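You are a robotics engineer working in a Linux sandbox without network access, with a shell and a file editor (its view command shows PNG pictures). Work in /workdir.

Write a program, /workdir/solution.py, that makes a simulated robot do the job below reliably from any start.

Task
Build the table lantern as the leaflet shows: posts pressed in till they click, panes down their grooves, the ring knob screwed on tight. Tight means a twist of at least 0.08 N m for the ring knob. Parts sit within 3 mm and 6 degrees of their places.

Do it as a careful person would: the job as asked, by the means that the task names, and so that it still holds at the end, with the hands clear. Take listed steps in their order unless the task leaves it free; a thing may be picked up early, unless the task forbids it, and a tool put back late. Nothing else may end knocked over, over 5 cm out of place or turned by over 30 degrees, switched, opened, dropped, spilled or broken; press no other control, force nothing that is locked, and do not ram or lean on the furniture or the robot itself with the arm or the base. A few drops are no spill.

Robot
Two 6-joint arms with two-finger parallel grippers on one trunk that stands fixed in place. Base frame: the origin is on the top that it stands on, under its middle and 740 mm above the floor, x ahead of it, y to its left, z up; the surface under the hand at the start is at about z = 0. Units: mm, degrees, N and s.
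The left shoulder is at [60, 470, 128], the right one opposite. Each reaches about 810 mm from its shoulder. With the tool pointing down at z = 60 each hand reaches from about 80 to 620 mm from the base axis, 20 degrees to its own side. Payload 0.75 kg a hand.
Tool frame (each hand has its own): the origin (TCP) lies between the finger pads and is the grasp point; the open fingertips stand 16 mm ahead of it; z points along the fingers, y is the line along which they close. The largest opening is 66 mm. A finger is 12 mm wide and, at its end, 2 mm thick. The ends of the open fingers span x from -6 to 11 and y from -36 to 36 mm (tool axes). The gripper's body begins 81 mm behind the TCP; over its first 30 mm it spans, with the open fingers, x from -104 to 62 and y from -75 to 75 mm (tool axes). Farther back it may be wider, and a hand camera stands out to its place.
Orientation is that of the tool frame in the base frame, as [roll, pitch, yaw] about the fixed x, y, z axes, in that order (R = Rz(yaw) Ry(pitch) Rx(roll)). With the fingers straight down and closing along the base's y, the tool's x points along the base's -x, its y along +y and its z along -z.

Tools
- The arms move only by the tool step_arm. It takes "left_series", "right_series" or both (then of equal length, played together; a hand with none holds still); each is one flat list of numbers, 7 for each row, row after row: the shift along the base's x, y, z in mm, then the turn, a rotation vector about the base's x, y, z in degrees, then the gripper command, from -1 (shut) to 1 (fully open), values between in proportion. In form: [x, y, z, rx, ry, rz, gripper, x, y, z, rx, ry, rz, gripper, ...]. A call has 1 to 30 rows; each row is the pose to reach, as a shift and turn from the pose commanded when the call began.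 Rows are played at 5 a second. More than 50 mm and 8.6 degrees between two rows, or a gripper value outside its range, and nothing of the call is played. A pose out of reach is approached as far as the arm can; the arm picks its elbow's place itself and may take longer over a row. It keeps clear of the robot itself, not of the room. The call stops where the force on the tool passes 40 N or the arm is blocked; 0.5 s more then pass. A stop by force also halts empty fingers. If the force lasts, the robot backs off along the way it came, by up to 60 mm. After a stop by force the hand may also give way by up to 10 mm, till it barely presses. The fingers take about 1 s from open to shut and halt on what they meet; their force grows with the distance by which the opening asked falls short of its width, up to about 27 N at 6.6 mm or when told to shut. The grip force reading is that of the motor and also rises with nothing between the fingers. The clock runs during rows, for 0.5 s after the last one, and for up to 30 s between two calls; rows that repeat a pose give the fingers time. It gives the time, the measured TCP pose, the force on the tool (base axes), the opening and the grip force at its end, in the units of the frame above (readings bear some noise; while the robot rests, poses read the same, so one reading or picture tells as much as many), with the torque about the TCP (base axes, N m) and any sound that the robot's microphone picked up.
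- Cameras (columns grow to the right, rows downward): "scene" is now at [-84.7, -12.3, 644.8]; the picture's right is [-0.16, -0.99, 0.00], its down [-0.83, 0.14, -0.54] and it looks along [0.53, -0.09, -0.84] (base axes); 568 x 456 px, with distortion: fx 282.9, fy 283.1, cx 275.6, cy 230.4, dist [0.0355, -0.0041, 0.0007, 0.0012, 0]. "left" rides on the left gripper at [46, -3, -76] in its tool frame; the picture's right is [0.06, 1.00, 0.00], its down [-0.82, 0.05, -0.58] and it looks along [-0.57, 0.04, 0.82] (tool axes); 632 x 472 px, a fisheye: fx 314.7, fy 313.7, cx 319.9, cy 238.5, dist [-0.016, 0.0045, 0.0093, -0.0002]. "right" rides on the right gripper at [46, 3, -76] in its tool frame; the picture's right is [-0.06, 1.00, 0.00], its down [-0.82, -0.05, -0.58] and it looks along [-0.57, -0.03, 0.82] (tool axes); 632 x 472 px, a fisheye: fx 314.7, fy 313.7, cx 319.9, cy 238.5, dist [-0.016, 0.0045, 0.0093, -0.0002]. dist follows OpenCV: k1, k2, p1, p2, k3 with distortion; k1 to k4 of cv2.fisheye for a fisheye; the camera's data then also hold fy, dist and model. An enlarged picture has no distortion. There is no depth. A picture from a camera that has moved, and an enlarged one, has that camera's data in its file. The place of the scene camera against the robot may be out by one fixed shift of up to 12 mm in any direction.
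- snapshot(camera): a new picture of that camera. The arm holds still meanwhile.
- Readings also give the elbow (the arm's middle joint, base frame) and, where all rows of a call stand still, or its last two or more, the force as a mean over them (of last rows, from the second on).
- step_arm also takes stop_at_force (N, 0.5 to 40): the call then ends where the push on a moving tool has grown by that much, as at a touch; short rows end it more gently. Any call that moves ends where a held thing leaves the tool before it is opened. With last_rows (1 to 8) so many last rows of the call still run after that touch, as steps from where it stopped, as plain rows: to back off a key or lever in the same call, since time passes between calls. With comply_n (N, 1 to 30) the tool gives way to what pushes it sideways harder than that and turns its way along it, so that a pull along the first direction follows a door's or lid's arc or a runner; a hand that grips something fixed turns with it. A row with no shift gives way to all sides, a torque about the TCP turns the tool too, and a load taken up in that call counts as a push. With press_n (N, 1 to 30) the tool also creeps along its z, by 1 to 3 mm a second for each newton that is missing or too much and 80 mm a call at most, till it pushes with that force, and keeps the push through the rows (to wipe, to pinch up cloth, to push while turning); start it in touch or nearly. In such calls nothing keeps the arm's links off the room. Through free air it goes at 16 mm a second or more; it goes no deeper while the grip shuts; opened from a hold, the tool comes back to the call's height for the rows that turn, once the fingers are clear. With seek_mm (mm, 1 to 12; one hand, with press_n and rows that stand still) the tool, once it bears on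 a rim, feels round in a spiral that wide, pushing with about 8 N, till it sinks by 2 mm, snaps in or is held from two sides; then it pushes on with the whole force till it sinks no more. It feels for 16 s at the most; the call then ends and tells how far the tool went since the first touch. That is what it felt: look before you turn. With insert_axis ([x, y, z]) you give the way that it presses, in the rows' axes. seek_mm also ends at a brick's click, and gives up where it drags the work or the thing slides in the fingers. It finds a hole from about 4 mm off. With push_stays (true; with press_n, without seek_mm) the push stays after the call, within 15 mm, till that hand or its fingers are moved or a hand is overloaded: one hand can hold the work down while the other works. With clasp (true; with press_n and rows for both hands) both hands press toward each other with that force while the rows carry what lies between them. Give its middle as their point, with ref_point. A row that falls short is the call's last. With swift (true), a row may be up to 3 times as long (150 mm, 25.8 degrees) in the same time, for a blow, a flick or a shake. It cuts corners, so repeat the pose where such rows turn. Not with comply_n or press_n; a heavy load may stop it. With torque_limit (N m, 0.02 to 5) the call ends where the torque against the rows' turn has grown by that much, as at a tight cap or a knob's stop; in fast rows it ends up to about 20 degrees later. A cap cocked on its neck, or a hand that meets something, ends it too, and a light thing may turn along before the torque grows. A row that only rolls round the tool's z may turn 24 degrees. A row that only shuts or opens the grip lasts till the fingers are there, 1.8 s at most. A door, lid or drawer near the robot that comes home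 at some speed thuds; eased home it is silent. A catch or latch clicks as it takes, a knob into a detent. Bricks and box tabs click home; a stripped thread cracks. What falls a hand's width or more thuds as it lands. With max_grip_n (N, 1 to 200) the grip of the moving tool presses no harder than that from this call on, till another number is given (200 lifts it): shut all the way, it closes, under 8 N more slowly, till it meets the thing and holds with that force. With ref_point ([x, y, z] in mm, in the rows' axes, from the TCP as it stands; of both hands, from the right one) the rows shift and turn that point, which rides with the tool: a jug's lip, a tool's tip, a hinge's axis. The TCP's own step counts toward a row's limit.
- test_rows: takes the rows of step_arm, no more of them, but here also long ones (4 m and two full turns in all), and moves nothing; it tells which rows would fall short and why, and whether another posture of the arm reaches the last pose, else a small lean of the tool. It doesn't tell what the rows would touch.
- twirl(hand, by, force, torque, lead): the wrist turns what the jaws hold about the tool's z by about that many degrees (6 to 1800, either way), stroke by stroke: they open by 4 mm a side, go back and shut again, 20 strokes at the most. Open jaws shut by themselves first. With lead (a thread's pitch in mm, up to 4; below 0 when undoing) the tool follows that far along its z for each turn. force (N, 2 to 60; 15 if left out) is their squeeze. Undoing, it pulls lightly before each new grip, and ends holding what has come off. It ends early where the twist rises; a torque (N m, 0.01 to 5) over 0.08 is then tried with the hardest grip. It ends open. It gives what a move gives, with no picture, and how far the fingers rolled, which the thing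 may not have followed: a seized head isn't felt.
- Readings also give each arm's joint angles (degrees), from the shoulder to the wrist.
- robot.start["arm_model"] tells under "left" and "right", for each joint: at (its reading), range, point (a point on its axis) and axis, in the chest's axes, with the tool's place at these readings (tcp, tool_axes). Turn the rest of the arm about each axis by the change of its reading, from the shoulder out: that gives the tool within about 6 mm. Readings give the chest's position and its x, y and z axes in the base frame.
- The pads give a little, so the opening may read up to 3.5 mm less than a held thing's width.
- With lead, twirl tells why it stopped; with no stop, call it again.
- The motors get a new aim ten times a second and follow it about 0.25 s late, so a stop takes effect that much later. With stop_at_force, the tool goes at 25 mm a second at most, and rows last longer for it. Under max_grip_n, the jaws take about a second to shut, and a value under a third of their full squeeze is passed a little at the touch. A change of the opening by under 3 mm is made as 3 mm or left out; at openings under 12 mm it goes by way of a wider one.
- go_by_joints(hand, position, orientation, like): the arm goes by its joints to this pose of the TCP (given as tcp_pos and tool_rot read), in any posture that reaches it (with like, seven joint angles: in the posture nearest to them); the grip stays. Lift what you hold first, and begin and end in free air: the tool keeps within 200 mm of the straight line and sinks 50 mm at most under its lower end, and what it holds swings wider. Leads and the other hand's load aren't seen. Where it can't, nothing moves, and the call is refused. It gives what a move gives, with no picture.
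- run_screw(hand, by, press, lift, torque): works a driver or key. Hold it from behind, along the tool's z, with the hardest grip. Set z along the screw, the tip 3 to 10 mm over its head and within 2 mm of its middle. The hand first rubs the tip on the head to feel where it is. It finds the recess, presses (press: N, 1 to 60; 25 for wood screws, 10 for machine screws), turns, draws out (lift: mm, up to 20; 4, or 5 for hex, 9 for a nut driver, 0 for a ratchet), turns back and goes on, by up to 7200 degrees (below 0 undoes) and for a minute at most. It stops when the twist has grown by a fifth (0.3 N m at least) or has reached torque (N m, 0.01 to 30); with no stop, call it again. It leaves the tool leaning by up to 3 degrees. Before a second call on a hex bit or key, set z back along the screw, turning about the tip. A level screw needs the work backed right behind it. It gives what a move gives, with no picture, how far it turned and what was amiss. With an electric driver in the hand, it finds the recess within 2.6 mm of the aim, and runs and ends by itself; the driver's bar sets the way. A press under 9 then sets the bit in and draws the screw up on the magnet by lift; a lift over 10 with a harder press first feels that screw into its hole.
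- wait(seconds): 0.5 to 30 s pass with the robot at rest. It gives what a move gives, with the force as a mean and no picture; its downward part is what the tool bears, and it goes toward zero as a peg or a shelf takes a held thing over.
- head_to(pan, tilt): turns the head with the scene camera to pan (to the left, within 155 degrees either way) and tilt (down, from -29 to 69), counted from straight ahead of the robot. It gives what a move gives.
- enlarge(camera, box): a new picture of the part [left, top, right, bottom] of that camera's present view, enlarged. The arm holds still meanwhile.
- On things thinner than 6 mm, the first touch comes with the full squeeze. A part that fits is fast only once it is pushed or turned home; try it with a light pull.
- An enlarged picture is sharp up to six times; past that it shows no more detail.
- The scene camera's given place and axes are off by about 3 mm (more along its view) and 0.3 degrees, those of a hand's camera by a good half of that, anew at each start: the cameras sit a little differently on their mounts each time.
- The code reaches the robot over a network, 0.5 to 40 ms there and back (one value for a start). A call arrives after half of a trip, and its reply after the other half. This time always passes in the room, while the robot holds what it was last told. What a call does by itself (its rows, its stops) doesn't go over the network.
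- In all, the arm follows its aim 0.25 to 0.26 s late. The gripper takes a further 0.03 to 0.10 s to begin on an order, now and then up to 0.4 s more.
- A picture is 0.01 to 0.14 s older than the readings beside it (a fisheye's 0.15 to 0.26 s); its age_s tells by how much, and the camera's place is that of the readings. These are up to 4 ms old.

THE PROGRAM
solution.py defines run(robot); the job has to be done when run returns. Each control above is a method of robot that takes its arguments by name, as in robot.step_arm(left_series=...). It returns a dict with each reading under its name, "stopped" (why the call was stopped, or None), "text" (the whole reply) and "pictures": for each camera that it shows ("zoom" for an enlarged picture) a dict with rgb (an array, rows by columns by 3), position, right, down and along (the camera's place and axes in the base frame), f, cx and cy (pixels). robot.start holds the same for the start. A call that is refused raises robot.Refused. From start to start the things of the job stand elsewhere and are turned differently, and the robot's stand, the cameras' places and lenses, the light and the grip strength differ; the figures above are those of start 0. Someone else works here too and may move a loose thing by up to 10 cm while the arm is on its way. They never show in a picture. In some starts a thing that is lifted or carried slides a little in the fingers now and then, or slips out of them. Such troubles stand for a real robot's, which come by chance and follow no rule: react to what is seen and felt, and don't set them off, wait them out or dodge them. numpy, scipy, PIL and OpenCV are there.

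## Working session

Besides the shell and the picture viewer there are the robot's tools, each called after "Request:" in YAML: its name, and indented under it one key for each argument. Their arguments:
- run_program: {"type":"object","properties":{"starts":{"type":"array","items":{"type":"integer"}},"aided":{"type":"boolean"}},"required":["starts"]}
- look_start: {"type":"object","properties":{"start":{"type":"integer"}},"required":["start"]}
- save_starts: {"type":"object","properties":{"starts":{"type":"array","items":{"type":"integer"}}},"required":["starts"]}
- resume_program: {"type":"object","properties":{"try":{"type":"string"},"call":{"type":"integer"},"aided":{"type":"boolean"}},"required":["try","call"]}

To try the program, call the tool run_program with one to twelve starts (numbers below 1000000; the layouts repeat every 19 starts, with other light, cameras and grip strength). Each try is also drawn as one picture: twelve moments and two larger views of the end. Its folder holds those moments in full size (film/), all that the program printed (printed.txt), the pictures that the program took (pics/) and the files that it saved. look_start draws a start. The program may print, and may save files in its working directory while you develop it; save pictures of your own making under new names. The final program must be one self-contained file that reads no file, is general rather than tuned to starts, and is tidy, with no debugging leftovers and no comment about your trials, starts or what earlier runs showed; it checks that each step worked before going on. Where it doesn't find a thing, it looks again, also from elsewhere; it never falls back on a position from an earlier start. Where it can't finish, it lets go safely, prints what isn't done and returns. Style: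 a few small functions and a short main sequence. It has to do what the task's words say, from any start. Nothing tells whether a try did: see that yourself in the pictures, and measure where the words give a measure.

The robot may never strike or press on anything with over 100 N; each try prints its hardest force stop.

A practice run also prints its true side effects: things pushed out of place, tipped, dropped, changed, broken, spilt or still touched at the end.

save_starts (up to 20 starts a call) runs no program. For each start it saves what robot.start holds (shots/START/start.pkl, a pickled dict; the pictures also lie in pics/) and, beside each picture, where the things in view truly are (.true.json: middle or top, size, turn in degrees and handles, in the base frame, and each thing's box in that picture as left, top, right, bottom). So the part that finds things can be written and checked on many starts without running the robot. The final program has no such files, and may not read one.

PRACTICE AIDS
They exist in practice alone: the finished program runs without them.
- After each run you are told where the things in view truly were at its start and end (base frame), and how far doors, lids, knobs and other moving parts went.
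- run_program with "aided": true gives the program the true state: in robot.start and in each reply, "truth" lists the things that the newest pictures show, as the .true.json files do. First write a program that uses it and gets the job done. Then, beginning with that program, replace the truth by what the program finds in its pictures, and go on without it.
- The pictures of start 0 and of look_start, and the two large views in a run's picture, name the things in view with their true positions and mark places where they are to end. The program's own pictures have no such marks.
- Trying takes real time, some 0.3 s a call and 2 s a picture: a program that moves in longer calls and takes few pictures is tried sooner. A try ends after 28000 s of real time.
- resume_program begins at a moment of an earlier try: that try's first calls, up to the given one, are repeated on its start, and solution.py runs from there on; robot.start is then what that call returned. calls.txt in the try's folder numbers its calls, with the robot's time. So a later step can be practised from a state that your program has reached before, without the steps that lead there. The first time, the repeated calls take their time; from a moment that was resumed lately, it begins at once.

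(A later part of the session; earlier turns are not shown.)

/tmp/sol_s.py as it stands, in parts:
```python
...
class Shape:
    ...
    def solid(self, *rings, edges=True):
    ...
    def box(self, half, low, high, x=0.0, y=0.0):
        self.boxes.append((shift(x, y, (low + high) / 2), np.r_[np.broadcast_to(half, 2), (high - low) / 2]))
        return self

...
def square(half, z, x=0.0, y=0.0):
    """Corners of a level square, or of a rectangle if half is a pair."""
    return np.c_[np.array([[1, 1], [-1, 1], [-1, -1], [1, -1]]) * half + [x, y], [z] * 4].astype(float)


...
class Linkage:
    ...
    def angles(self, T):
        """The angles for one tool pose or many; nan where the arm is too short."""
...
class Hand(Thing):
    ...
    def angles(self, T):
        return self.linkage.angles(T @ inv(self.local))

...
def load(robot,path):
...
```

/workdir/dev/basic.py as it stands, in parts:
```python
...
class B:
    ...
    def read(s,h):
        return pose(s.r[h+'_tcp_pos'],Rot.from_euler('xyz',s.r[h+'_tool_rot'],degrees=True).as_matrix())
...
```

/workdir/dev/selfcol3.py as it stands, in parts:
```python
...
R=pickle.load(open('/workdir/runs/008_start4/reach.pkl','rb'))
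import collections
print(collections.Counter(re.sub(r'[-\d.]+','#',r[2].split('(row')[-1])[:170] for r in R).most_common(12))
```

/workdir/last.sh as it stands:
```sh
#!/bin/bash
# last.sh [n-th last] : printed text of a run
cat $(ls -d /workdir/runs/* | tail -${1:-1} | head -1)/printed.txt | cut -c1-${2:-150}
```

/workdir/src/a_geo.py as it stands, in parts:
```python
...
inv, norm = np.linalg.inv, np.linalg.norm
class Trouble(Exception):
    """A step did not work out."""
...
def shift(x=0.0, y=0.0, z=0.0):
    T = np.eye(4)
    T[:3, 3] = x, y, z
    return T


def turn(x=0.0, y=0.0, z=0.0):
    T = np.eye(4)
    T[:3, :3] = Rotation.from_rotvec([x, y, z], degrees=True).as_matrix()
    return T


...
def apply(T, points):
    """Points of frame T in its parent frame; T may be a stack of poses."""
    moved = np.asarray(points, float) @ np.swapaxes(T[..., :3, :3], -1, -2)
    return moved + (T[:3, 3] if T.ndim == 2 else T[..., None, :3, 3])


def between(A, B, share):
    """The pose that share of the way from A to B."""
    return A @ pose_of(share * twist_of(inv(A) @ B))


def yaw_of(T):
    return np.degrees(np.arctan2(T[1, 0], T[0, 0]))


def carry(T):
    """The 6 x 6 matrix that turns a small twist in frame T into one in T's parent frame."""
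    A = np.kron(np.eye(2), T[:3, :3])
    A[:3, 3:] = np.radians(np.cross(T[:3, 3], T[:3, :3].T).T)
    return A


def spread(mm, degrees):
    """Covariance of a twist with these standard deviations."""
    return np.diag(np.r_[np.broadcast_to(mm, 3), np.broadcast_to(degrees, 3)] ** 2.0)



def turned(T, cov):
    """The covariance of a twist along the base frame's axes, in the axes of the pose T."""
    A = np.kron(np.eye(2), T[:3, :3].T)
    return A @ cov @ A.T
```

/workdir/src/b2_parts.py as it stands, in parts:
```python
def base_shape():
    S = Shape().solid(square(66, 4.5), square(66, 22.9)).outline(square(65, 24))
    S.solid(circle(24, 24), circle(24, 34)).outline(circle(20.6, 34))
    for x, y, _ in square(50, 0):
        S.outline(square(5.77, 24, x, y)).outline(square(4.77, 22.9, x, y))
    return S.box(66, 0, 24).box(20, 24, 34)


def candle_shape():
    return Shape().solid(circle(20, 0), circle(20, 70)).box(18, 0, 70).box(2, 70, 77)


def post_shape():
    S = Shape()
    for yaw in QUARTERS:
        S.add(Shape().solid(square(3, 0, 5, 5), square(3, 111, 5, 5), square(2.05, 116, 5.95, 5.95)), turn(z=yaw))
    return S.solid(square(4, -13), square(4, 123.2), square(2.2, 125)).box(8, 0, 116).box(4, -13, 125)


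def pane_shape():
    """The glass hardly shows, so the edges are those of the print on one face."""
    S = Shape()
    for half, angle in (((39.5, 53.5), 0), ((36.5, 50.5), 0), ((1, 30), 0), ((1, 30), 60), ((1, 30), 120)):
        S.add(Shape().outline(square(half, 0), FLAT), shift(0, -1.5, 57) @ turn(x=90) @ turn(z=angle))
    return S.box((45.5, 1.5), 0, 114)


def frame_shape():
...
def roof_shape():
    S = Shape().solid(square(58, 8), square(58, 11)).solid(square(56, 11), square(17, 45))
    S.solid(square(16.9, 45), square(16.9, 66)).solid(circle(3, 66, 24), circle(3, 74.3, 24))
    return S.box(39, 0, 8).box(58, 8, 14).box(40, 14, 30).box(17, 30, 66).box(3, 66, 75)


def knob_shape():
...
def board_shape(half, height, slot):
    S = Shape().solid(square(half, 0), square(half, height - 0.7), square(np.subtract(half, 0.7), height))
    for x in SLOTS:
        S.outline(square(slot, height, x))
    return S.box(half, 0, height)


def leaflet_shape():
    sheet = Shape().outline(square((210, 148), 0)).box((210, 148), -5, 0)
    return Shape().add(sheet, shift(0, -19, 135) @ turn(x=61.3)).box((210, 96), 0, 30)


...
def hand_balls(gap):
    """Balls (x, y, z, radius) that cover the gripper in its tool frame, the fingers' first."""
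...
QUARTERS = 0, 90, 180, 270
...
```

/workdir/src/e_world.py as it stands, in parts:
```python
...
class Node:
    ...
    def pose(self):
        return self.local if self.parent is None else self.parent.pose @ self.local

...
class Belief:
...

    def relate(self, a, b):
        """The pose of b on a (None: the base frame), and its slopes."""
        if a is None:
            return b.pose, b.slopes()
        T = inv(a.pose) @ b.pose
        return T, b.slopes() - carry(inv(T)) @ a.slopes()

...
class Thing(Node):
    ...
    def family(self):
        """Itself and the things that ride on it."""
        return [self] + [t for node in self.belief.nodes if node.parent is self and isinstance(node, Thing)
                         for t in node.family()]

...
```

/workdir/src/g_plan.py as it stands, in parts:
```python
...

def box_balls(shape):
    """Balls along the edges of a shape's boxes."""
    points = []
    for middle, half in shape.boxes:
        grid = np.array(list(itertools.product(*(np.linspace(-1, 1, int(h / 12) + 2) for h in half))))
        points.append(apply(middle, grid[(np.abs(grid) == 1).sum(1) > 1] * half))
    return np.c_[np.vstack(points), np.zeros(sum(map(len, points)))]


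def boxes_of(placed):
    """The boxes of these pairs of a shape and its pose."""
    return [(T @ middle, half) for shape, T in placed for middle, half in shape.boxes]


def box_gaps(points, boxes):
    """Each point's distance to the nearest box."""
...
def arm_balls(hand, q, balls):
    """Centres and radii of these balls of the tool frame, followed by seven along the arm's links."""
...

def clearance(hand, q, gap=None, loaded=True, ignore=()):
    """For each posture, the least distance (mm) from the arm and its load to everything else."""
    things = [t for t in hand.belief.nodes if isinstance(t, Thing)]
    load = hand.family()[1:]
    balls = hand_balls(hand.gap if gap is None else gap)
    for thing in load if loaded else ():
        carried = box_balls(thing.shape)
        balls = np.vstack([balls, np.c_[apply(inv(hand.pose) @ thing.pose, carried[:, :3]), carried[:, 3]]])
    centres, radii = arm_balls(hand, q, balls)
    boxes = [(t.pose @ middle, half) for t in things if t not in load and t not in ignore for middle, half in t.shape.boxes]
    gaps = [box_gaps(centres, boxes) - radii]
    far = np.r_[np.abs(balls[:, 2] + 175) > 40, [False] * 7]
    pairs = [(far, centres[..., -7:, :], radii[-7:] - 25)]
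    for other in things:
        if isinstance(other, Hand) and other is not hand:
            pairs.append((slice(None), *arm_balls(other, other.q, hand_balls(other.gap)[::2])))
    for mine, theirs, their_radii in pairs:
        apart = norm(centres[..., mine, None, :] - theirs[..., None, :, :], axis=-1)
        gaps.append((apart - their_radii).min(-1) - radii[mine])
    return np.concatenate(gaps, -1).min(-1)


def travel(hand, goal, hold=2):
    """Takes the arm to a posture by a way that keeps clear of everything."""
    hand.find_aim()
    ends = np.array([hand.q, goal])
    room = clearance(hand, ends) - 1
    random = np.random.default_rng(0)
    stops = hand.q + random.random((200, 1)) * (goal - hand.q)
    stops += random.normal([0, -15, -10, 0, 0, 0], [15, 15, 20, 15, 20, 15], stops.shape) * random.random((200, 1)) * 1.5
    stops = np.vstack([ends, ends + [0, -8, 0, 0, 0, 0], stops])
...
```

```bash
cd /workdir && ls runs/020_start3 runs/022_start3; for r in 020 021 022; do echo "--- $r"; f=$(ls runs/${r}_start3/*.py 2>/dev/null | head -1); [ -n "$f" ] && sed -n '/^SPIN=/,$p' $f | cut -c1-260; done; ./last.sh 21 170 | head -5; cat runs/021_start3/printed.txt | cut -c1-150 | head -40
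```

```text
runs/020_start3:
calls.txt
film
film.png
fits
log.pkl
pics
printed.txt
solution.py
state_on.pkl
state_tight.pkl

runs/022_start3:
calls.txt
film
film.png
log.pkl
pics
printed.txt
solution.py
--- 020
SPIN=np.array([0,0,0,0,0,1.])
def rep(h,tag,b,p,place): print(tag,'off',twist_of(inv(b.base.pose@place)@h.pose@shift(z=31))[:3],'spin %.1f aim-read %.2f'%(h.joints.reading[5],h.aim[5]-h.joints.reading[5]),h.reply['left_force'],h.reply['left_ft_torque'],h.gap)
def run(robot):
    robot=Counted(robot);b=load(robot,'/workdir/runs/019_start3/state_over.pkl');h=b.left;p=b.knob;place=b.place
    try:
        line_up(b,h,p,b.base,place,4);print(offset(p,b.base,place))
        enter(h,p,b.base,place,6);print(offset(p,b.base,place));rep(h,'enter',b,p,place)
        b.right.camera.look(p);print(offset(p,b.base,place))
        for k in range(3):
            h.play([h.aim+SPIN*a for a in (20,40,60,80,100,100)],torque_limit=0.15);rep(h,'turn',b,p,place);print('   knob',offset(p,b.base,place)[:3])
        told(b,'knob')
        h.grip(44);p.attach(b.base);p.doubt(spread(1,3));h.camera.look(p);b.right.camera.look(p);print(offset(p,b.base,place));told(b,'knob');save(b,'on')
        for k in range(20):
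            h.play([h.aim-SPIN*a for a in np.r_[np.linspace(22.5,180,8),180]])
            if k==0:
                p.local=p.local@turn(z=180);h.settle(p.pose@min(KNOB.holds,key=lambda H:norm(twist_of(inv(h.pose)@p.pose@H))),(0,0,2));rep(h,'centred',b,p,place)
            h.grip(0)
            ok=h.play([h.aim+SPIN*a for a in np.r_[np.linspace(22.5,180,8),180]],torque_limit=0.15);rep(h,'stroke %d'%k,b,p,place)
            if not ok: print(h.reply['text']);break
            h.opening=44;h.play([h.aim+SHOULDER*0.06]*3)
        told(b,'knob');save(b,'tight')
    finally: dump()
--- 021
SPIN=np.array([0,0,0,0,0,1.])
def rep(h,tag,b,p,place): print(tag,'off',twist_of(inv(b.base.pose@place)@h.pose@shift(z=31))[:3],'spin %.1f aim-read %.2f'%(h.joints.reading[5],h.aim[5]-h.joints.reading[5]),h.reply['left_force'],h.reply['left_ft_torque'],h.gap)
def run(robot):
    robot=Counted(robot);b=load(robot,'/workdir/runs/020_start3/state_tight.pkl');h=b.left;p=b.knob;place=b.place
    try:
        h.grip(44);h.find_aim();rep(h,'open',b,p,place)
        h.settle(b.base.pose@place@turn(z=yaw_of(inv(b.base.pose@place)@h.pose@turn(y=180)))@shift(z=29)@turn(y=180)@shift(z=-4),(0,0,2))
        h.grip(0);rep(h,'shut',b,p,place)
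        for k in range(22):
            h.play([h.aim+SPIN*2]*2);rep(h,'step %d'%k,b,p,place)
            if k%3==2: b.scene.view(apply(b.base.pose,square(70,100)));print('      ',[(t['name'][:4],t['yaw']) for t in robot.truth if t['name'][:4] in('ring','cast','lant')],h.reply['left_grip_force'])
    finally: dump()
--- 022
SPIN=np.array([0,0,0,0,0,1.])
def rep(h,tag,b,p,place): print(tag,'off',twist_of(inv(b.base.pose@place)@h.pose@shift(z=31))[:3],'spin %.1f aim-read %.2f'%(h.joints.reading[5],h.aim[5]-h.joints.reading[5]),h.reply['left_force'],h.reply['left_ft_torque'],h.gap)
def run(robot):
    robot=Counted(robot);b=load(robot,'/workdir/runs/020_start3/state_tight.pkl');h=b.left;p=b.knob;place=b.place
    try:
        h.grip(44);h.find_aim();rep(h,'open',b,p,place)
        h.settle(b.base.pose@place@turn(z=yaw_of(inv(b.base.pose@place)@h.pose@turn(y=180)))@shift(z=29)@turn(y=180)@shift(z=-4),(0,0,2))
        h.grip(0);rep(h,'shut',b,p,place)
        def tell(): b.scene.view(apply(b.base.pose,square(70,100)));print('      ',[(t['name'][:4],t['yaw'],t['centre'][2]) for t in robot.truth if t['name'][:6] in('ring k','cast l') or 'roof' in t['name']],h.reply['left_grip_force'])
        h.follow([h.q+0.2*SHOULDER],free=False);n=0
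        for k in range(70):
            if h.joints.reading[5]>140:
                h.grip(44);h.play([h.aim-SPIN*a for a in np.r_[np.linspace(22.5,180,8),180]]);h.grip(0);tell()
            step=3 if n else 12
            h.play([h.aim+SPIN*step*a for a in(.5,1)])
            if abs(h.reply['left_ft_torque'][2])>.11 or n:
                n+=1;rep(h,'step %d'%k,b,p,place)
                if n%3==1:tell()
            if n>16:break
    finally: dump()
open off [2.8 2.  1. ] spin 86.5 aim-read -0.02 [-0.4, 0.2, 0.2] [-0.01, 0.04, -0.01] 43.9
shut off [0.3 0.  1.5] spin 85.9 aim-read -0.17 [0.1, -0.6, -0.1] [-0.01, -0.04, -0.03] 5.0
       [('cast', 39.0, 17.0), ('lant', 39.0, 181.0), ('ring', 139.0, 233.0)] 32.8
step 16 off [ 0.6 -0.3  0.1] spin 109.1 aim-read 0.62 [0.2, 1.9, 2.6] [0.03, 0.0, 0.2] 5.0
       [('cast', 39.0, 17.0), ('lant', 38.0, 181.0), ('ring', -4.0, 232.0)] 33.0
open off [2.8 2.  1. ] spin 86.5 aim-read -0.02 [-0.4, 0.2, 0.2] [-0.01, 0.04, -0.01] 43.9
shut off [0.3 0.  1.5] spin 85.9 aim-read -0.17 [0.1, -0.5, -0.1] [-0.01, -0.04, -0.04] 5.0
step 0 off [0.6 0.1 1.5] spin 87.2 aim-read 0.53 [1.8, -2.9, 0.9] [0.01, 0.0, 0.04] 5.0
step 1 off [0.7 0.2 1.4] spin 89.2 aim-read 0.53 [0.8, -3.9, 1.7] [0.04, 0.11, 0.07] 5.0
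step 2 off [0.7 0.  1.5] spin 91.2 aim-read 0.53 [1.1, -2.9, -0.9] [0.04, -0.03, 0.07] 5.0
       [('cast', 39.0), ('lant', 39.0), ('ring', -166.0), ('lant', -89.0)] 32.9
step 3 off [ 0.7 -0.   1.4] spin 93.1 aim-read 0.64 [1.5, -3.4, 1.4] [0.05, 0.09, 0.07] 5.0
step 4 off [0.4 0.6 1.6] spin 95.2 aim-read 0.53 [1.4, 0.2, 0.2] [-0.11, -0.09, 0.09] 5.0
step 5 off [0.6 0.5 1.7] spin 97.2 aim-read 0.54 [1.2, -2.3, 0.1] [0.01, 0.04, 0.06] 5.0
       [('cast', 39.0), ('lant', 39.0), ('ring', -172.0), ('lant', -89.0)] 32.7
step 6 off [0.6 0.2 1.7] spin 99.1 aim-read 0.55 [1.6, -4.6, 0.5] [0.07, -0.07, 0.05] 5.0
step 7 off [0.6 1.  1.8] spin 101.4 aim-read 0.34 [-0.1, -0.2, 0.9] [-0.08, -0.08, 0.04] 5.0
step 8 off [0.4 0.9 1.9] spin 103.4 aim-read 0.30 [0.6, -1.5, 1.0] [0.01, -0.08, 0.03] 5.0
       [('cast', 39.0), ('lant', 39.0), ('ring', -179.0), ('lant', -89.0)] 33.1
step 9 off [0.7 0.9 2. ] spin 105.2 aim-read 0.45 [0.0, -1.3, 0.6] [-0.02, -0.07, 0.03] 5.0
step 10 off [0.3 0.8 2.1] spin 107.6 aim-read 0.11 [0.6, 0.0, -0.6] [-0.09, -0.13, 0.1] 5.0
step 11 off [0.5 0.9 2.1] spin 109.2 aim-read 0.45 [-0.3, -2.1, -0.6] [0.02, 0.05, 0.07] 5.0
       [('cast', 39.0), ('lant', 39.0), ('ring', 175.0), ('lant', -89.0)] 33.3
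step 12 off [0.5 0.7 2.2] spin 111.6 aim-read 0.11 [-0.6, -1.9, 0.2] [0.0, 0.07, 0.07] 5.0
step 13 off [0.5 0.7 2.3] spin 113.3 aim-read 0.42 [0.2, -1.6, 0.0] [0.02, 0.03, 0.06] 5.0
step 14 off [0.6 0.5 2.3] spin 115.5 aim-read 0.22 [1.4, -2.3, 0.1] [0.0, 0.06, 0.06] 5.0
       [('cast', 39.0), ('lant', 39.0), ('ring', 169.0), ('lant', -89.0)] 33.2
step 15 off [0.5 0.4 2.4] spin 117.3 aim-read 0.43 [0.9, -4.0, -0.1] [0.0, 0.04, 0.05] 5.0
step 16 off [0.3 1.4 2.5] spin 119.5 aim-read 0.23 [0.9, -0.2, 0.0] [-0.14, -0.01, 0.04] 5.0
step 17 off [0.  1.2 2.5] spin 121.3 aim-read 0.44 [1.0, -1.1, -0.8] [0.05, -0.03, 0.06] 5.0
       [('cast', 39.0), ('lant', 39.0), ('ring', 163.0), ('lant', -89.0)] 33.1
step 18 off [0.5 0.6 2.4] spin 123.4 aim-read 0.34 [-0.3, -3.2, -0.9] [0.03, 0.05, 0.04] 5.0
step 19 off [-0.1  1.8  3.3] spin 125.4 aim-read 0.29 [-0.8, 2.4, -0.2] [-0.08, 0.01, 0.03] 5.0
step 20 off [-0.4  1.7  3.4] spin 127.3 aim-read 0.35 [-0.3, 0.2, -0.3] [-0.01, -0.1, 0.05] 5.0
       [('cast', 39.0), ('lant', 39.0), ('ring', 157.0), ('lant', -89.0)] 32.8
step 21 off [-0.1  1.3  3.5] spin 129.5 aim-read 0.20 [0.3, -0.3, -0.5] [-0.01, 0.0, 0.03] 5.0
calls 407 real s 278
```

```bash
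cd /workdir && cat runs/020_start3/printed.txt | cut -c1-170 | head -34; echo; cat runs/022_start3/printed.txt | cut -c1-130 | tail -28; grep -h "~~" runs/0*/printed.txt | sort | uniq -c | sort -rn | head -8 | cut -c1-200
```

```text
[-0.7  1.4 11.6 -0.  -0.2 -0. ]
[ 0.5 -0.3  6.1 -0.6 -0.2  0.2]
enter off [0.7 1.2 5. ] spin -154.9 aim-read -0.22 [1.1, -4.8, 3.8] [0.03, 0.04, -0.01] 30.4
  [000 c324] right>ring knob 0.71 n251 d[-1.3 -0.2  0.4  0.2  0.2  0.2] chi8 sd[0.1 0.4 0.3 0.3 0.2 0.5]
[-0.6 -0.4  6.4 -0.6 -0.1  0.2]
turn off [1.6 0.3 4.9] spin -55.6 aim-read 0.49 [2.7, -7.5, 3.0] [-0.05, 0.0, 0.05] 30.2
   knob [0.  0.8 6. ]
turn off [-0.3 -1.   4.4] spin 44.7 aim-read 0.20 [0.2, -5.4, 3.0] [0.02, 0.08, 0.03] 30.2
   knob [0.5 0.4 5.4]
turn off [-1.5  1.6  3.8] spin 144.4 aim-read 0.51 [-1.3, -0.6, -0.6] [-0.16, 0.1, 0.01] 30.2
   knob [-0.2  0.5  4.9]
   truth [([211.0, 28.0, 238.0], 51.0, 0)]
  [001 c329] left>ring knob 0.66 n291 d[-1.8  0.2  0.6  0.5 -0.3  0.3] chi4 sd[0.1 0.1 0.3 0.3 0.3 0.5]
  [002 c330] right>ring knob 0.76 n212 d[ 2.5  0.8 -0.4 -0.1  0.1  0.8] chi6 sd[0.5 0.3 0.4 0.3 0.4 0.4]
[-0.1  1.4  5.7 -0.   0.1 61.4]
   truth [([212.0, 28.0, 238.0], 51.0, 0)]
SAVED on at call 330 clock 441.1
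centred off [0.4 1.4 5.4] spin -35.8 aim-read -0.32 [0.6, -0.8, -0.8] [0.01, -0.01, 0.01] 44.3
stroke 0 off [0.8 1.7 4.1] spin 143.7 aim-read 0.18 [0.1, -1.2, 1.1] [0.07, -0.12, 0.05] 30.4
stroke 1 off [0.7 1.1 3.3] spin 143.4 aim-read 0.48 [-0.4, 0.3, 0.3] [0.06, -0.07, 0.06] 30.4
stroke 2 off [0.9 1.1 2.3] spin 143.4 aim-read 0.51 [0.4, -3.0, 1.5] [0.12, 0.02, 0.07] 30.2
stroke 3 off [0.6 1.4 2.5] spin 143.2 aim-read 0.70 [-1.4, 1.5, 0.7] [0.02, -0.03, 0.05] 30.4
stroke 4 off [0.6 1.9 1.2] spin 143.5 aim-read 0.40 [0.0, 0.3, 0.2] [-0.06, -0.06, 0.06] 30.1
stroke 5 off [0.9 1.4 1.1] spin 143.5 aim-read 0.41 [0.8, -1.6, 0.4] [0.12, -0.07, 0.05] 30.1
stroke 6 off [0.3 2.2 0.1] spin 143.6 aim-read 0.30 [-0.7, 1.3, -0.1] [0.0, -0.05, 0.03] 29.9
stroke 7 off [-0.3  2.4 -0.8] spin 143.4 aim-read 0.43 [-0.5, 1.3, -0.3] [0.02, -0.04, 0.05] 29.7
stroke 8 off [-0.3  2.8 -1.1] spin 143.7 aim-read 0.22 [-1.1, 1.0, -0.6] [0.08, -0.08, 0.06] 29.2
   !! step_arm stopped in row 6 (left hand): the held thing left the tool; the commanded pose is now the measured one []
stroke 9 off [2.2 1.5 0.7] spin 86.5 aim-read 0.00 [0.3, 0.6, -0.4] [0.07, -0.08, -0.04] 5.0
clock: 516.0
left_tcp_pos: [215.0, 20.8, 240.2]
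left_tool_rot: [179.4, -3.8, 21.8]
left_force: [0.3, 0.6, -0.4]
left_ft_torque: [0.07, -0.08, -0.04]

open off [2.8 2.  1. ] spin 86.5 aim-read -0.02 [-0.4, 0.2, 0.2] [-0.01, 0.04, -0.01] 43.9
shut off [0.3 0.  1.5] spin 85.9 aim-read -0.17 [0.1, -0.6, -0.1] [-0.01, -0.04, -0.03] 5.0
       [('cast', 39.0, 17.0), ('lant', 39.0, 181.0), ('ring', 139.0, 233.0)] 32.8
step 16 off [ 0.6 -0.3  0.1] spin 109.1 aim-read 0.62 [0.2, 1.9, 2.6] [0.03, 0.0, 0.2] 5.0
       [('cast', 39.0, 17.0), ('lant', 38.0, 181.0), ('ring', -4.0, 232.0)] 33.0
step 17 off [ 0.6 -0.3  0.1] spin 112.2 aim-read 0.52 [-0.6, 1.9, 3.9] [0.04, -0.02, 0.19] 5.0
step 18 off [ 0.7 -0.3  0.1] spin 115.0 aim-read 0.73 [-1.1, -0.6, 8.6] [0.07, 0.03, 0.21] 5.0
step 19 off [ 0.7 -0.2  0.1] spin 117.9 aim-read 0.78 [0.3, 1.9, 0.9] [-0.08, -0.03, 0.29] 5.2
       [('cast', 39.0, 17.0), ('lant', 38.0, 181.0), ('ring', -12.0, 232.0)] 33.4
step 20 off [0.8 0.1 0.1] spin 120.4 aim-read 1.32 [-0.9, -0.1, 1.2] [-0.13, 0.01, 0.43] 5.6
step 21 off [1.  0.2 0.1] spin 123.4 aim-read 1.26 [-1.2, 3.0, -0.4] [-0.16, -0.04, 0.48] 5.9
step 22 off [1.2 0.4 0.1] spin 126.4 aim-read 1.34 [-1.0, 2.5, 1.0] [-0.08, -0.03, 0.55] 6.7
       [('cast', 39.0, 17.0), ('lant', 38.0, 181.0), ('ring', -12.0, 232.0)] 32.4
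step 23 off [1.5 0.5 0. ] spin 129.5 aim-read 1.23 [-0.5, 2.3, 3.4] [-0.08, 0.04, 0.53] 7.4
step 24 off [1.8 0.7 0. ] spin 132.4 aim-read 1.31 [-0.6, 0.9, 2.2] [-0.07, 0.01, 0.63] 7.9
step 25 off [2.2 1.  0. ] spin 135.1 aim-read 1.63 [-0.4, 2.3, 1.1] [0.02, -0.08, 0.77] 8.6
       [('cast', 39.0, 17.0), ('lant', 38.0, 181.0), ('ring', -12.0, 232.0)] 32.8
step 26 off [2.5 1.1 0. ] spin 137.9 aim-read 1.81 [-0.5, 2.3, 2.2] [0.34, 0.0, 0.93] 9.7
step 27 off [2.6 1.1 0.2] spin 140.6 aim-read 2.10 [-1.4, 2.0, 1.1] [0.39, -0.03, 1.02] 10.8
       [('cast', 39.0, 17.0), ('lant', 38.0, 181.0), ('ring', -12.0, 232.0)] 32.7
step 28 off [ 1.4 -1.  -1.1] spin -36.7 aim-read 2.43 [-1.0, -1.1, 4.2] [-0.53, 0.07, 1.2] 12.4
       [('cast', 39.0, 17.0), ('lant', 38.0, 181.0), ('ring', -12.0, 232.0)] 33.3
step 29 off [ 2.2 -1.1 -1.1] spin -33.8 aim-read 2.52 [-0.5, -0.8, 3.5] [-0.54, -0.08, 1.17] 13.3
step 30 off [ 2.4 -0.9 -1. ] spin -30.9 aim-read 2.59 [-2.0, 2.3, -1.3] [-0.53, 0.0, 1.14] 14.2
step 31 off [ 2.6 -0.7 -0.9] spin -27.6 aim-read 2.32 [-1.5, 2.4, 1.5] [-0.49, -0.17, 1.05] 15.5
       [('cast', 37.0, 17.0), ('lant', 35.0, 181.0), ('ring', -15.0, 233.0)] 33.2
step 32 off [ 2.  -0.5 -0.9] spin -24.1 aim-read 1.78 [-1.9, 1.3, 2.8] [-0.42, -0.02, 0.88] 16.7
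calls 426 real s 179
      5    ~~ ['heard: snap']
      2                                                      ~~~~~~^^^^^^^^^^^^^^^^^^^^^^^
      1         ~~~~~~~~~~~~~~~~~~~~~~~~~~~~~~~~~~~~~~~~~~~~~~~~~~~~~~~^^^
      1           ~~~~~~~~~~~~~~^^^^^^^^^^^^^^^
      1              ~~~~~~~~~~~~~^^^^^^^^^^^^^
      1                     ~~~^^^^^^^^^^^^^^^^^^^^^^
      1                              ~~~~~~~~~~^^
      1                                                                                                                                        ~~~~~~~~~~~~~~~~^~~
```

```bash
cd /workdir && cp -r src /tmp/src_old && cat > src/h_parts.py <<'EOF'


# ---------------------------------------------------------------- how each part is taken and put in

PAD = 3.6, 0, 11    # the middle of the pads in the tool frame


def holds(point, yaws, tilts, pad=PAD):
    """Tool poses on a part that have the pads at this point of it."""
    return np.array([shift(*point) @ turn(z=yaw) @ turn(y=180 + tilt) @ shift(*np.negative(pad))
                     for yaw in yaws for tilt in tilts])


def either(first, last, step=5):
    return [side * angle for side in (1, -1) for angle in range(first, last + 1, step)]


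def turns(yaws, T=np.eye(4)):
    return np.array([turn(z=yaw) @ T for yaw in yaws])


class Grip:
    """A way to hold a part: its width there, the fingers' opening and way before and after, and the tool's poses."""

    def __init__(self, width, opening, depth, *poses):
        self.width, self.opening, self.depth, self.holds = width, opening, depth, np.vstack(poses)
        self.balls = np.vstack([hand_balls(opening), hand_balls(width)])


@dataclasses.dataclass
class Kind:
    name: str
    shape: Shape
    rests: list         # the poses in which it may rest on the table
    grips: tuple = ()   # it is put in with the last; each of the others can pass it on to the next
    turns: tuple = (0,)  # the turns about its z that leave it the same
    entry: float = 0.0  # its height over its place when it first meets what takes it
    foot: float = 0.0   # the height of its leading end in its own frame


TILTS = range(-60, 61, 5)
SQUARELY = turns(range(0, 90, 6))
LEAFLET = Kind('leaflet', leaflet_shape(), turns(range(-112, -67, 2)))
POST_BOARD = Kind('post board', board_shape((100, 35), 21, 4.8), turns(range(-180, 0, 5)))
PANE_BOARD = Kind('pane board', board_shape((100, 60), 25, (2.25, 46.6)), turns(range(-180, 0, 5)))
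BASE = Kind('base', base_shape(), SQUARELY, [Grip(48, 66, 30, holds((0, 0, 31), range(0, 360, 15), range(-30, 31, 10)))])
CANDLE = Kind('candle', candle_shape(), [np.eye(4), *turns(range(0, 180, 10), shift(-35, 0, 20) @ turn(y=90))],
              [Grip(40, 56, 45, holds((0, 0, 52), range(0, 360, 30), range(-60, 61, 10)))], range(0, 360, 30), 10)
POST = Kind('post', post_shape(), turns(range(0, 360, 6), shift(-55, 0, 8) @ turn(y=90)),
            [Grip(16, 36, 65, holds((0, 0, 80), QUARTERS, TILTS))], QUARTERS, 13.5, -14)
PANE = Kind('pane', pane_shape(), [],
            [Grip(3, 24, 50, *(holds((x, 0, 75), (0,), np.sign(x) * np.array([50, 55, 60, 65])) for x in (-30, 30)),
                  *(holds((x, 0, 75), (180,), -np.sign(x) * np.array([50, 55, 60, 65])) for x in (-30, 30))),
             Grip(3, 24, 50, holds((0, 0, 84), (0, 180), range(-25, 26, 5)), holds((0, 0, 101), (0, 180), either(30, 40)))],
            (0, 180), 125)
FRAME = Kind('top frame', frame_shape(), SQUARELY,
             [Grip(21, 42, 30, *(turn(z=a) @ holds((0, 50.5, 7.5), (0, 180), TILTS) for a in QUARTERS))], QUARTERS, 9)
ROOF = Kind('roof', roof_shape(), SQUARELY, [Grip(34, 56, 40, holds((0, 0, 55), QUARTERS, TILTS))], QUARTERS, 8)
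KNOB = Kind('ring knob', knob_shape(), [*turns(range(0, 360, 15), shift(z=8) @ turn(x=105.5) @ shift(z=-23)),
                                        *turns(range(0, 180, 15))],
            [Grip(32, 50, 40, holds((0, 0, 29), (90, 270), either(70, 115), (3.6, 0, 12.5))),
             Grip(24, 42, 40, holds((0, 0, 5), 180 + np.array(either(66, 114, 8)), either(100, 150, 10), (3.6, 0, 9))),
             Grip(6, 30, 25, holds((0, 0, 29), (0, 180), (0,), (0, 0, 4.5)))], range(0, 360, 20), 9)


class Part(Thing):
    """A thing of the job. Till it is found it counts as lying far below the table."""

    def __init__(self, belief, kind, parent=None, local=shift(z=-5000), cov=spread(1, 1)):
        super().__init__(belief, kind.name, kind.shape, parent, local, cov)
        self.kind = kind

    def in_fingers(self, mm, degrees):
        """The covariance of the held part's twist for these errors in the tool frame, at the pads."""
        A = carry(inv(self.local) @ shift(*PAD))
        return A @ spread(mm, degrees) @ A.T

    def slack(self):
        if isinstance(self.parent, Hand):
            return self.in_fingers([5, 0.1, 5], [0.1, 6, 0.1])
        return turned(self.pose, spread(2.5, 2.5) if self.parent else spread([12, 12, 0.1], [0.1, 0.1, 8]))


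# ---------------------------------------------------------------- choosing hands and holds

Hold = collections.namedtuple('Hold', 'hand grip pose')
Way = collections.namedtuple('Way', 'cost part holds')


def effort(hand, poses):
    """How awkward these tool poses are, summed over the first axis; infinite where one is out of reach."""
    q = hand.angles(poses)
    spare = hand.spare(q)
    cost = 4 / (spare.clip(0) + 2) + 3 * (1 + poses[..., 2, 2]) + ((60 - q[..., 2]).clip(0) / 40) ** 2
    return np.where(spare > 1, cost + (q[..., 3] / 100) ** 2 + (q[..., 5] / 300) ** 2, np.inf).sum(0)


def crowding(room, least):
    return np.where(room > least, 8 / (np.maximum(room, least) - least + 3), np.inf)


def strain(hand, part, grip, poses):
    """The effort of these tool poses, and more where the hand comes near other things."""
    cost = effort(hand, poses)
    easiest = np.argsort(cost)[:min(250, np.isfinite(cost).sum())]
    room = np.zeros(len(cost))
    room[easiest] = clearance(hand, hand.angles(poses[:, easiest]), grip.balls, [part]).min(0)
    return cost + crowding(room, 0.5)


def taking(grip, at):
    """The tool's poses before, at and after the grip."""
    return np.array([at @ shift(z=-grip.depth), at, shift(z=40) @ at])


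def leaving(kind, at):
    """The tool's poses before, at and after a part is put in."""
    return np.array([shift(z=kind.entry + 5) @ at, at, at @ shift(z=-kind.grips[-1].depth)])


@functools.cache
def passing(giver, taker):
    """The cost of passing a part from each hold of one grip to each hold of another."""
    a, b = (grip.balls[np.r_[0:len(grip.balls):3, -11:0]] for grip in (giver, taker))
    theirs = apply(taker.holds, b[:, :3])
    room = [(norm(mine[:, None, None] - theirs, axis=-1) - a[:, 3, None, None] - b[:, 3]).min((0, 2))
            for mine in apply(giver.holds, a[:, :3])]
    return 4 + 2 * crowding(np.array(room), 4)


def ways_to_hold(hands, parts):
    """For each hand and hold with which one of these like parts can be put in, the easiest way to get it so."""
    best, grips = {}, parts[0].kind.grips
    for part, hand, first in itertools.product(parts, hands, range(len(grips))):
        grip = grips[first]
        costs = strain(hand, part, grip, taking(grip, part.pose @ grip.holds))
        chains = [[Hold(hand, grip, pose)] for pose in grip.holds]
        for before, grip in itertools.pairwise(grips[first:]):
            hand, costs = hand.other, costs[:, None] + passing(before, grip)
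            chains = [chains[i] + [Hold(hand, grip, pose)] for i, pose in zip(costs.argmin(0), grip.holds)]
            costs = costs.min(0)
        for i, (cost, chain) in enumerate(zip(costs, chains)):
            if cost < best.get((hand, i), [np.inf])[0]:
                best[hand, i] = Way(cost, part, chain)
    return list(best.values())


def choose(hands, parts, place):
    """The easiest way to bring one of these like parts to a place, and the place, turned as suits that way."""
    kind, best, all_ways = parts[0].kind, (np.inf, None, None), ways_to_hold(hands, parts)
    for hand in hands:
        options = [(w, place @ T) for w in all_ways if w.holds[-1].hand is hand for T in turns(kind.turns)]
        if options:
            poses = leaving(kind, np.array([T @ w.holds[-1].pose for w, T in options]))
            costs = strain(hand, None, kind.grips[-1], poses) + [w.cost for w, _ in options]
            if costs.min() < best[0]:
                best = costs.min(), *options[costs.argmin()]
    if best[0] == np.inf:
        raise Trouble(f'no hand can bring the {kind.name} to its place')
    return best[1:]


def choose_site(hands, base, steps):
    """The pose on the table, with a clear way to it, at which the lantern is easiest to build."""
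    here = shift(*base.pose[:2, 3]) @ turn(z=yaw_of(base.pose))
    sites = np.array([here] + [shift(x, y) @ turn(z=yaw_of(here) + a) for x in range(140, 400, 10)
                               for y in range(-120, 150, 10) for a in range(-45, 45, 7)])
    boxes = boxes_of((t.shape, t.pose) for t in base.belief.things() if t is not base)[1:]
    rim = np.linspace(square(66, 12), np.roll(square(66, 12), 1, 0), 8).reshape(-1, 3)
    room = box_gaps(apply(sites, rim), boxes).min(1)
    sites, cost = sites[room > 10], 40 / room[room > 10] + 3 * (sites != here).any((1, 2))[room > 10]
    for (parts, place), kept in zip(reversed(steps), np.geomspace(2000, 30, len(steps)).astype(int)):
        kind, least = parts[0].kind, np.full(len(sites), np.inf)
        for way in ways_to_hold(hands, parts):
            at = sites[:, None] @ place @ turns(kind.turns[:4]) @ way.holds[-1].pose
            least = np.minimum(least, way.cost + effort(way.holds[-1].hand, leaving(kind, at)[:2]).min(1))
        order = np.argsort(cost + least)[:kept]
        sites, cost = sites[order], (cost + least)[order]
        DBG.append((kind.name, least[order][0], np.isfinite(cost).sum(), sites[0, :2, 3]))
    for site in sites[np.isfinite(cost)]:
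        if box_gaps(apply(np.array([between(here, site, s) for s in np.linspace(0.2, 1, 12)]), rim), boxes).min() > 6:
            return site
    raise Trouble('there is no place for the lantern that the hands reach')
EOF
python3 - <<'EOF'
s=open('/workdir/src/g_plan.py').read()
a=s.index('def clearance(');b=s.index('def travel(')
s=s[:a]+'''def clearance(hand, q, balls=None, ignore=()):
    """For each posture, the least distance (mm) from the arm to everything else. Without balls that stand
    for the gripper, it counts as it is now, with its load."""
    if balls is None:
        carried = [apply(t.local, box_points(t.shape)) for t in hand.family()[1:]]
        balls = np.vstack([hand_balls(hand.gap), *(np.c_[points, 0 * points[:, 0]] for points in carried)])
    centres, radii = arm_balls(hand, q, balls)
    boxes = boxes_of((t.shape, t.pose) for t in hand.belief.things() if t.parent is not hand and t not in ignore)
    gaps = [box_gaps(centres, boxes) - radii]
    far = np.r_[np.abs(balls[:, 2] + 175) > 40, [False] * 7]
    for mine, theirs, their_radii in ((far, centres[..., -7:, :], radii[-7:] - 25),
                                      (slice(None), *arm_balls(hand.other, hand.other.q, hand_balls(hand.other.gap)[::2]))):
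        apart = norm(centres[..., mine, None, :] - theirs[..., None, :, :], axis=-1)
        gaps.append((apart - their_radii).min(-1) - radii[mine])
    return np.concatenate(gaps, -1).min(-1)


'''+s[b:]
s=s.replace('''def box_balls(shape):
    """Balls along the edges of a shape's boxes."""''','''def box_points(shape):
    """Points along the edges of a shape's boxes."""''').replace("    return np.c_[np.vstack(points), np.zeros(sum(map(len, points)))]","    return np.vstack(points)")
open('/workdir/src/g_plan.py','w').write(s)
s=open('/workdir/src/e_world.py').read()
s=s.replace('''    def relate(self, a, b):''','''    def things(self):
        return [node for node in self.nodes if isinstance(node, Thing)]

    def relate(self, a, b):''')
s=s.replace('''        return [self] + [t for node in self.belief.nodes if node.parent is self and isinstance(node, Thing)
                         for t in node.family()]''','''        return [self] + [t for child in self.belief.things() if child.parent is self for t in child.family()]''')
open('/workdir/src/e_world.py','w').write(s)
s=open('/workdir/src/a_geo.py').read()
open('/workdir/src/a_geo.py','w').write('import collections\n'+s)
s=open('/workdir/src/b2_parts.py').read()
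s=s.replace("square(3, 111, 5, 5), square(2.05, 116, 5.95, 5.95)","square(3, 110.3, 5, 5), square(2.05, 115.3, 5.95, 5.95)").replace("S.solid(square(4, -13), square(4, 123.2), square(2.2, 125)).box(8, 0, 116).box(4, -13, 125)","S.solid(square(4, -13.5), square(4, 122.4), square(2.2, 124.2)).box(8, 0, 115).box(4, -14, 124)")
open('/workdir/src/b2_parts.py','w').write(s)
EOF
grep -n "post" runs/016_start3/printed.txt | cut -c1-150 | head -30
```

```text
2:  [001 c113] left>post 0.88 n312 d[-0.1 -0.  -0.1 -0.   0.   0.2] chi0 sd[0.4 0.2 0.3 0.1 0.2 0.7]
4:  [003 c114] scene>post 0.85 n130 d[ 0.2  0.1  0.2 -0.  -0.1  0.1] chi0 sd[0.3 0.4 0.8 0.2 0.3 0.7]
7:  [005 c118] left>post 0.88 n301 d[-0.  -0.1 -0.1 -0.  -0.  -0.1] chi0 sd[0.3 0.2 0.2 0.1 0.2 0.6]
9:  [007 c119] scene>post 0.79 n143 d[ 0.   0.2  0.2  0.  -0.   0.1] chi1 sd[0.3 0.3 0.7 0.2 0.2 0.6]
16:  [009 c127] left>post 0.88 n388 d[-0.1  0.1 -1.4 -0.   0.2 -0.3] chi2 sd[0.6 0.2 0.6 0.1 0.4 0.5]
18:  [011 c128] scene>post 0.87 n217 d[ 0.1  0.1  0.1  0.   0.  -0.1] chi0 sd[0.4 0.3 0.8 0.2 0.3 0.5]
20:== post 5.124000691523924 0.1 [ -0.4   0.   91.6   0.  160.    0. ]
21:  [012 c130] left>post board 0.83 n762 d[-0.1 -0.1 -0.3  0.1  0.2  0.4] chi1 sd[0.6 0.2 0.6 0.1 0.2 0.2]
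22:  [013 c131] left>post 0.91 n421 d[ 0.4  0.1 -0.2  0.  -0.  -0. ] chi0 sd[0.6 0.2 0.6 0.1 0.3 0.6]
23:  [014 c133] left>post 0.93 n405 d[ 0.3 -0.2 -0.6 -0.1 -0.1  0.1] chi2 sd[0.6 0.1 0.5 0.1 0.3 0.5]
24:  [015 c136] left>post 0.89 n395 d[ 0.8  0.1  0.5  0.1 -0.2  0. ] chi1 sd[0.4 0.2 0.3 0.1 0.3 0.5]
26:  [016 c139] left>post 0.85 n399 d[ 0.1 -0.1  0.4 -0.1 -0.2 -0.1] chi0 sd[0.6 0.3 0.3 0.1 0.4 1.2]
27:  [017 c140] scene>post 0.93 n241 d[-0.2  0.   0.2 -0.  -0.1  0.3] chi0 sd[0.7 0.2 0.9 0.2 0.4 0.8]
31:  [019 c142] left>post 0.87 n344 d[ 0.2 -0.1  0.  -0.  -0.1 -0.2] chi0 sd[0.4 0.2 0.2 0.1 0.3 0.7]
33:  [021 c143] scene>post 0.53 n78 d[-0.3  0.   0.2  0.1 -0.1  0.2] chi1 sd[0.5 0.2 0.7 0.2 0.4 0.7]
36:  [023 c149] left>post 0.87 n335 d[ 0.1 -0.1  0.  -0.  -0.  -0.3] chi0 sd[0.4 0.2 0.2 0.1 0.3 0.7]
38:  [025 c150] scene>post 0.62 n107 d[ 0.4 -0.5 -0.2  0.  -0.1 -0.1] chi4 sd[0.4 0.2 0.6 0.2 0.3 0.6]
45:  [027 c163] left>post 0.91 n410 d[ 0.4 -0.1 -1.2 -0.1 -0.1  0. ] chi1 sd[0.8 0.2 0.7 0.1 0.5 0.7]
47:  [029 c164] scene>post 0.60 n206 d[-0.2  0.1 -0.   0.1  0.2  0.1] chi0 sd[0.6 0.3 0.7 0.1 0.4 0.6]
49:== post 4.706743545394529 0.1 [ -0.4   0.   91.6   0.  160.    0. ]
50:  [030 c166] left>post board 0.82 n643 d[-0.  -1.1 -0.3 -0.  -0.   0.1] chi1 sd[0.5 0.3 0.6 0.1 0.2 0.3]
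51:  [031 c167] left>post 0.86 n462 d[-0.1  0.1  0.2  0.   0.   0.4] chi0 sd[0.6 0.2 0.6 0.1 0.3 0.6]
52:  [032 c169] left>post 0.91 n406 d[ 0.4 -0.  -0.6 -0.1 -0.1 -0. ] chi1 sd[0.6 0.1 0.5 0.1 0.3 0.5]
53:  [033 c173] left>post 0.90 n390 d[ 1.  -0.4  0.9  0.  -0.2 -0.1] chi2 sd[0.4 0.2 0.2 0.1 0.3 0.5]
55:  [034 c176] left>post 0.84 n393 d[ 0.   0.2  0.2  0.3 -0.3 -0.3] chi0 sd[0.6 0.3 0.3 0.1 0.4 1.2]
56:  [035 c177] scene>post 0.90 n138 d[-0.2 -1.   0.7 -0.3 -0.5  0.1] chi4 sd[0.5 0.2 0.9 0.2 0.4 0.8]
60:  [037 c179] left>post 0.83 n253 d[ 0.1 -0.2 -0.3 -0.1  0.2 -0.3] chi1 sd[0.5 0.2 0.3 0.1 0.3 0.8]
62:  [039 c180] scene>post 0.87 n198 d[-0.3  0.1  0.   0.1  0.1  0.2] chi0 sd[0.4 0.3 0.7 0.2 0.3 0.7]
65:  [041 c186] left>post 0.81 n250 d[ 0.2 -0.1 -0.3 -0.   0.1 -0.4] chi2 sd[0.3 0.2 0.2 0.1 0.3 0.7]
67:  [043 c187] scene>post 0.88 n196 d[-0.4  0.   0.1  0.   0.1  0. ] chi1 sd[0.3 0.3 0.6 0.2 0.2 0.6]
```

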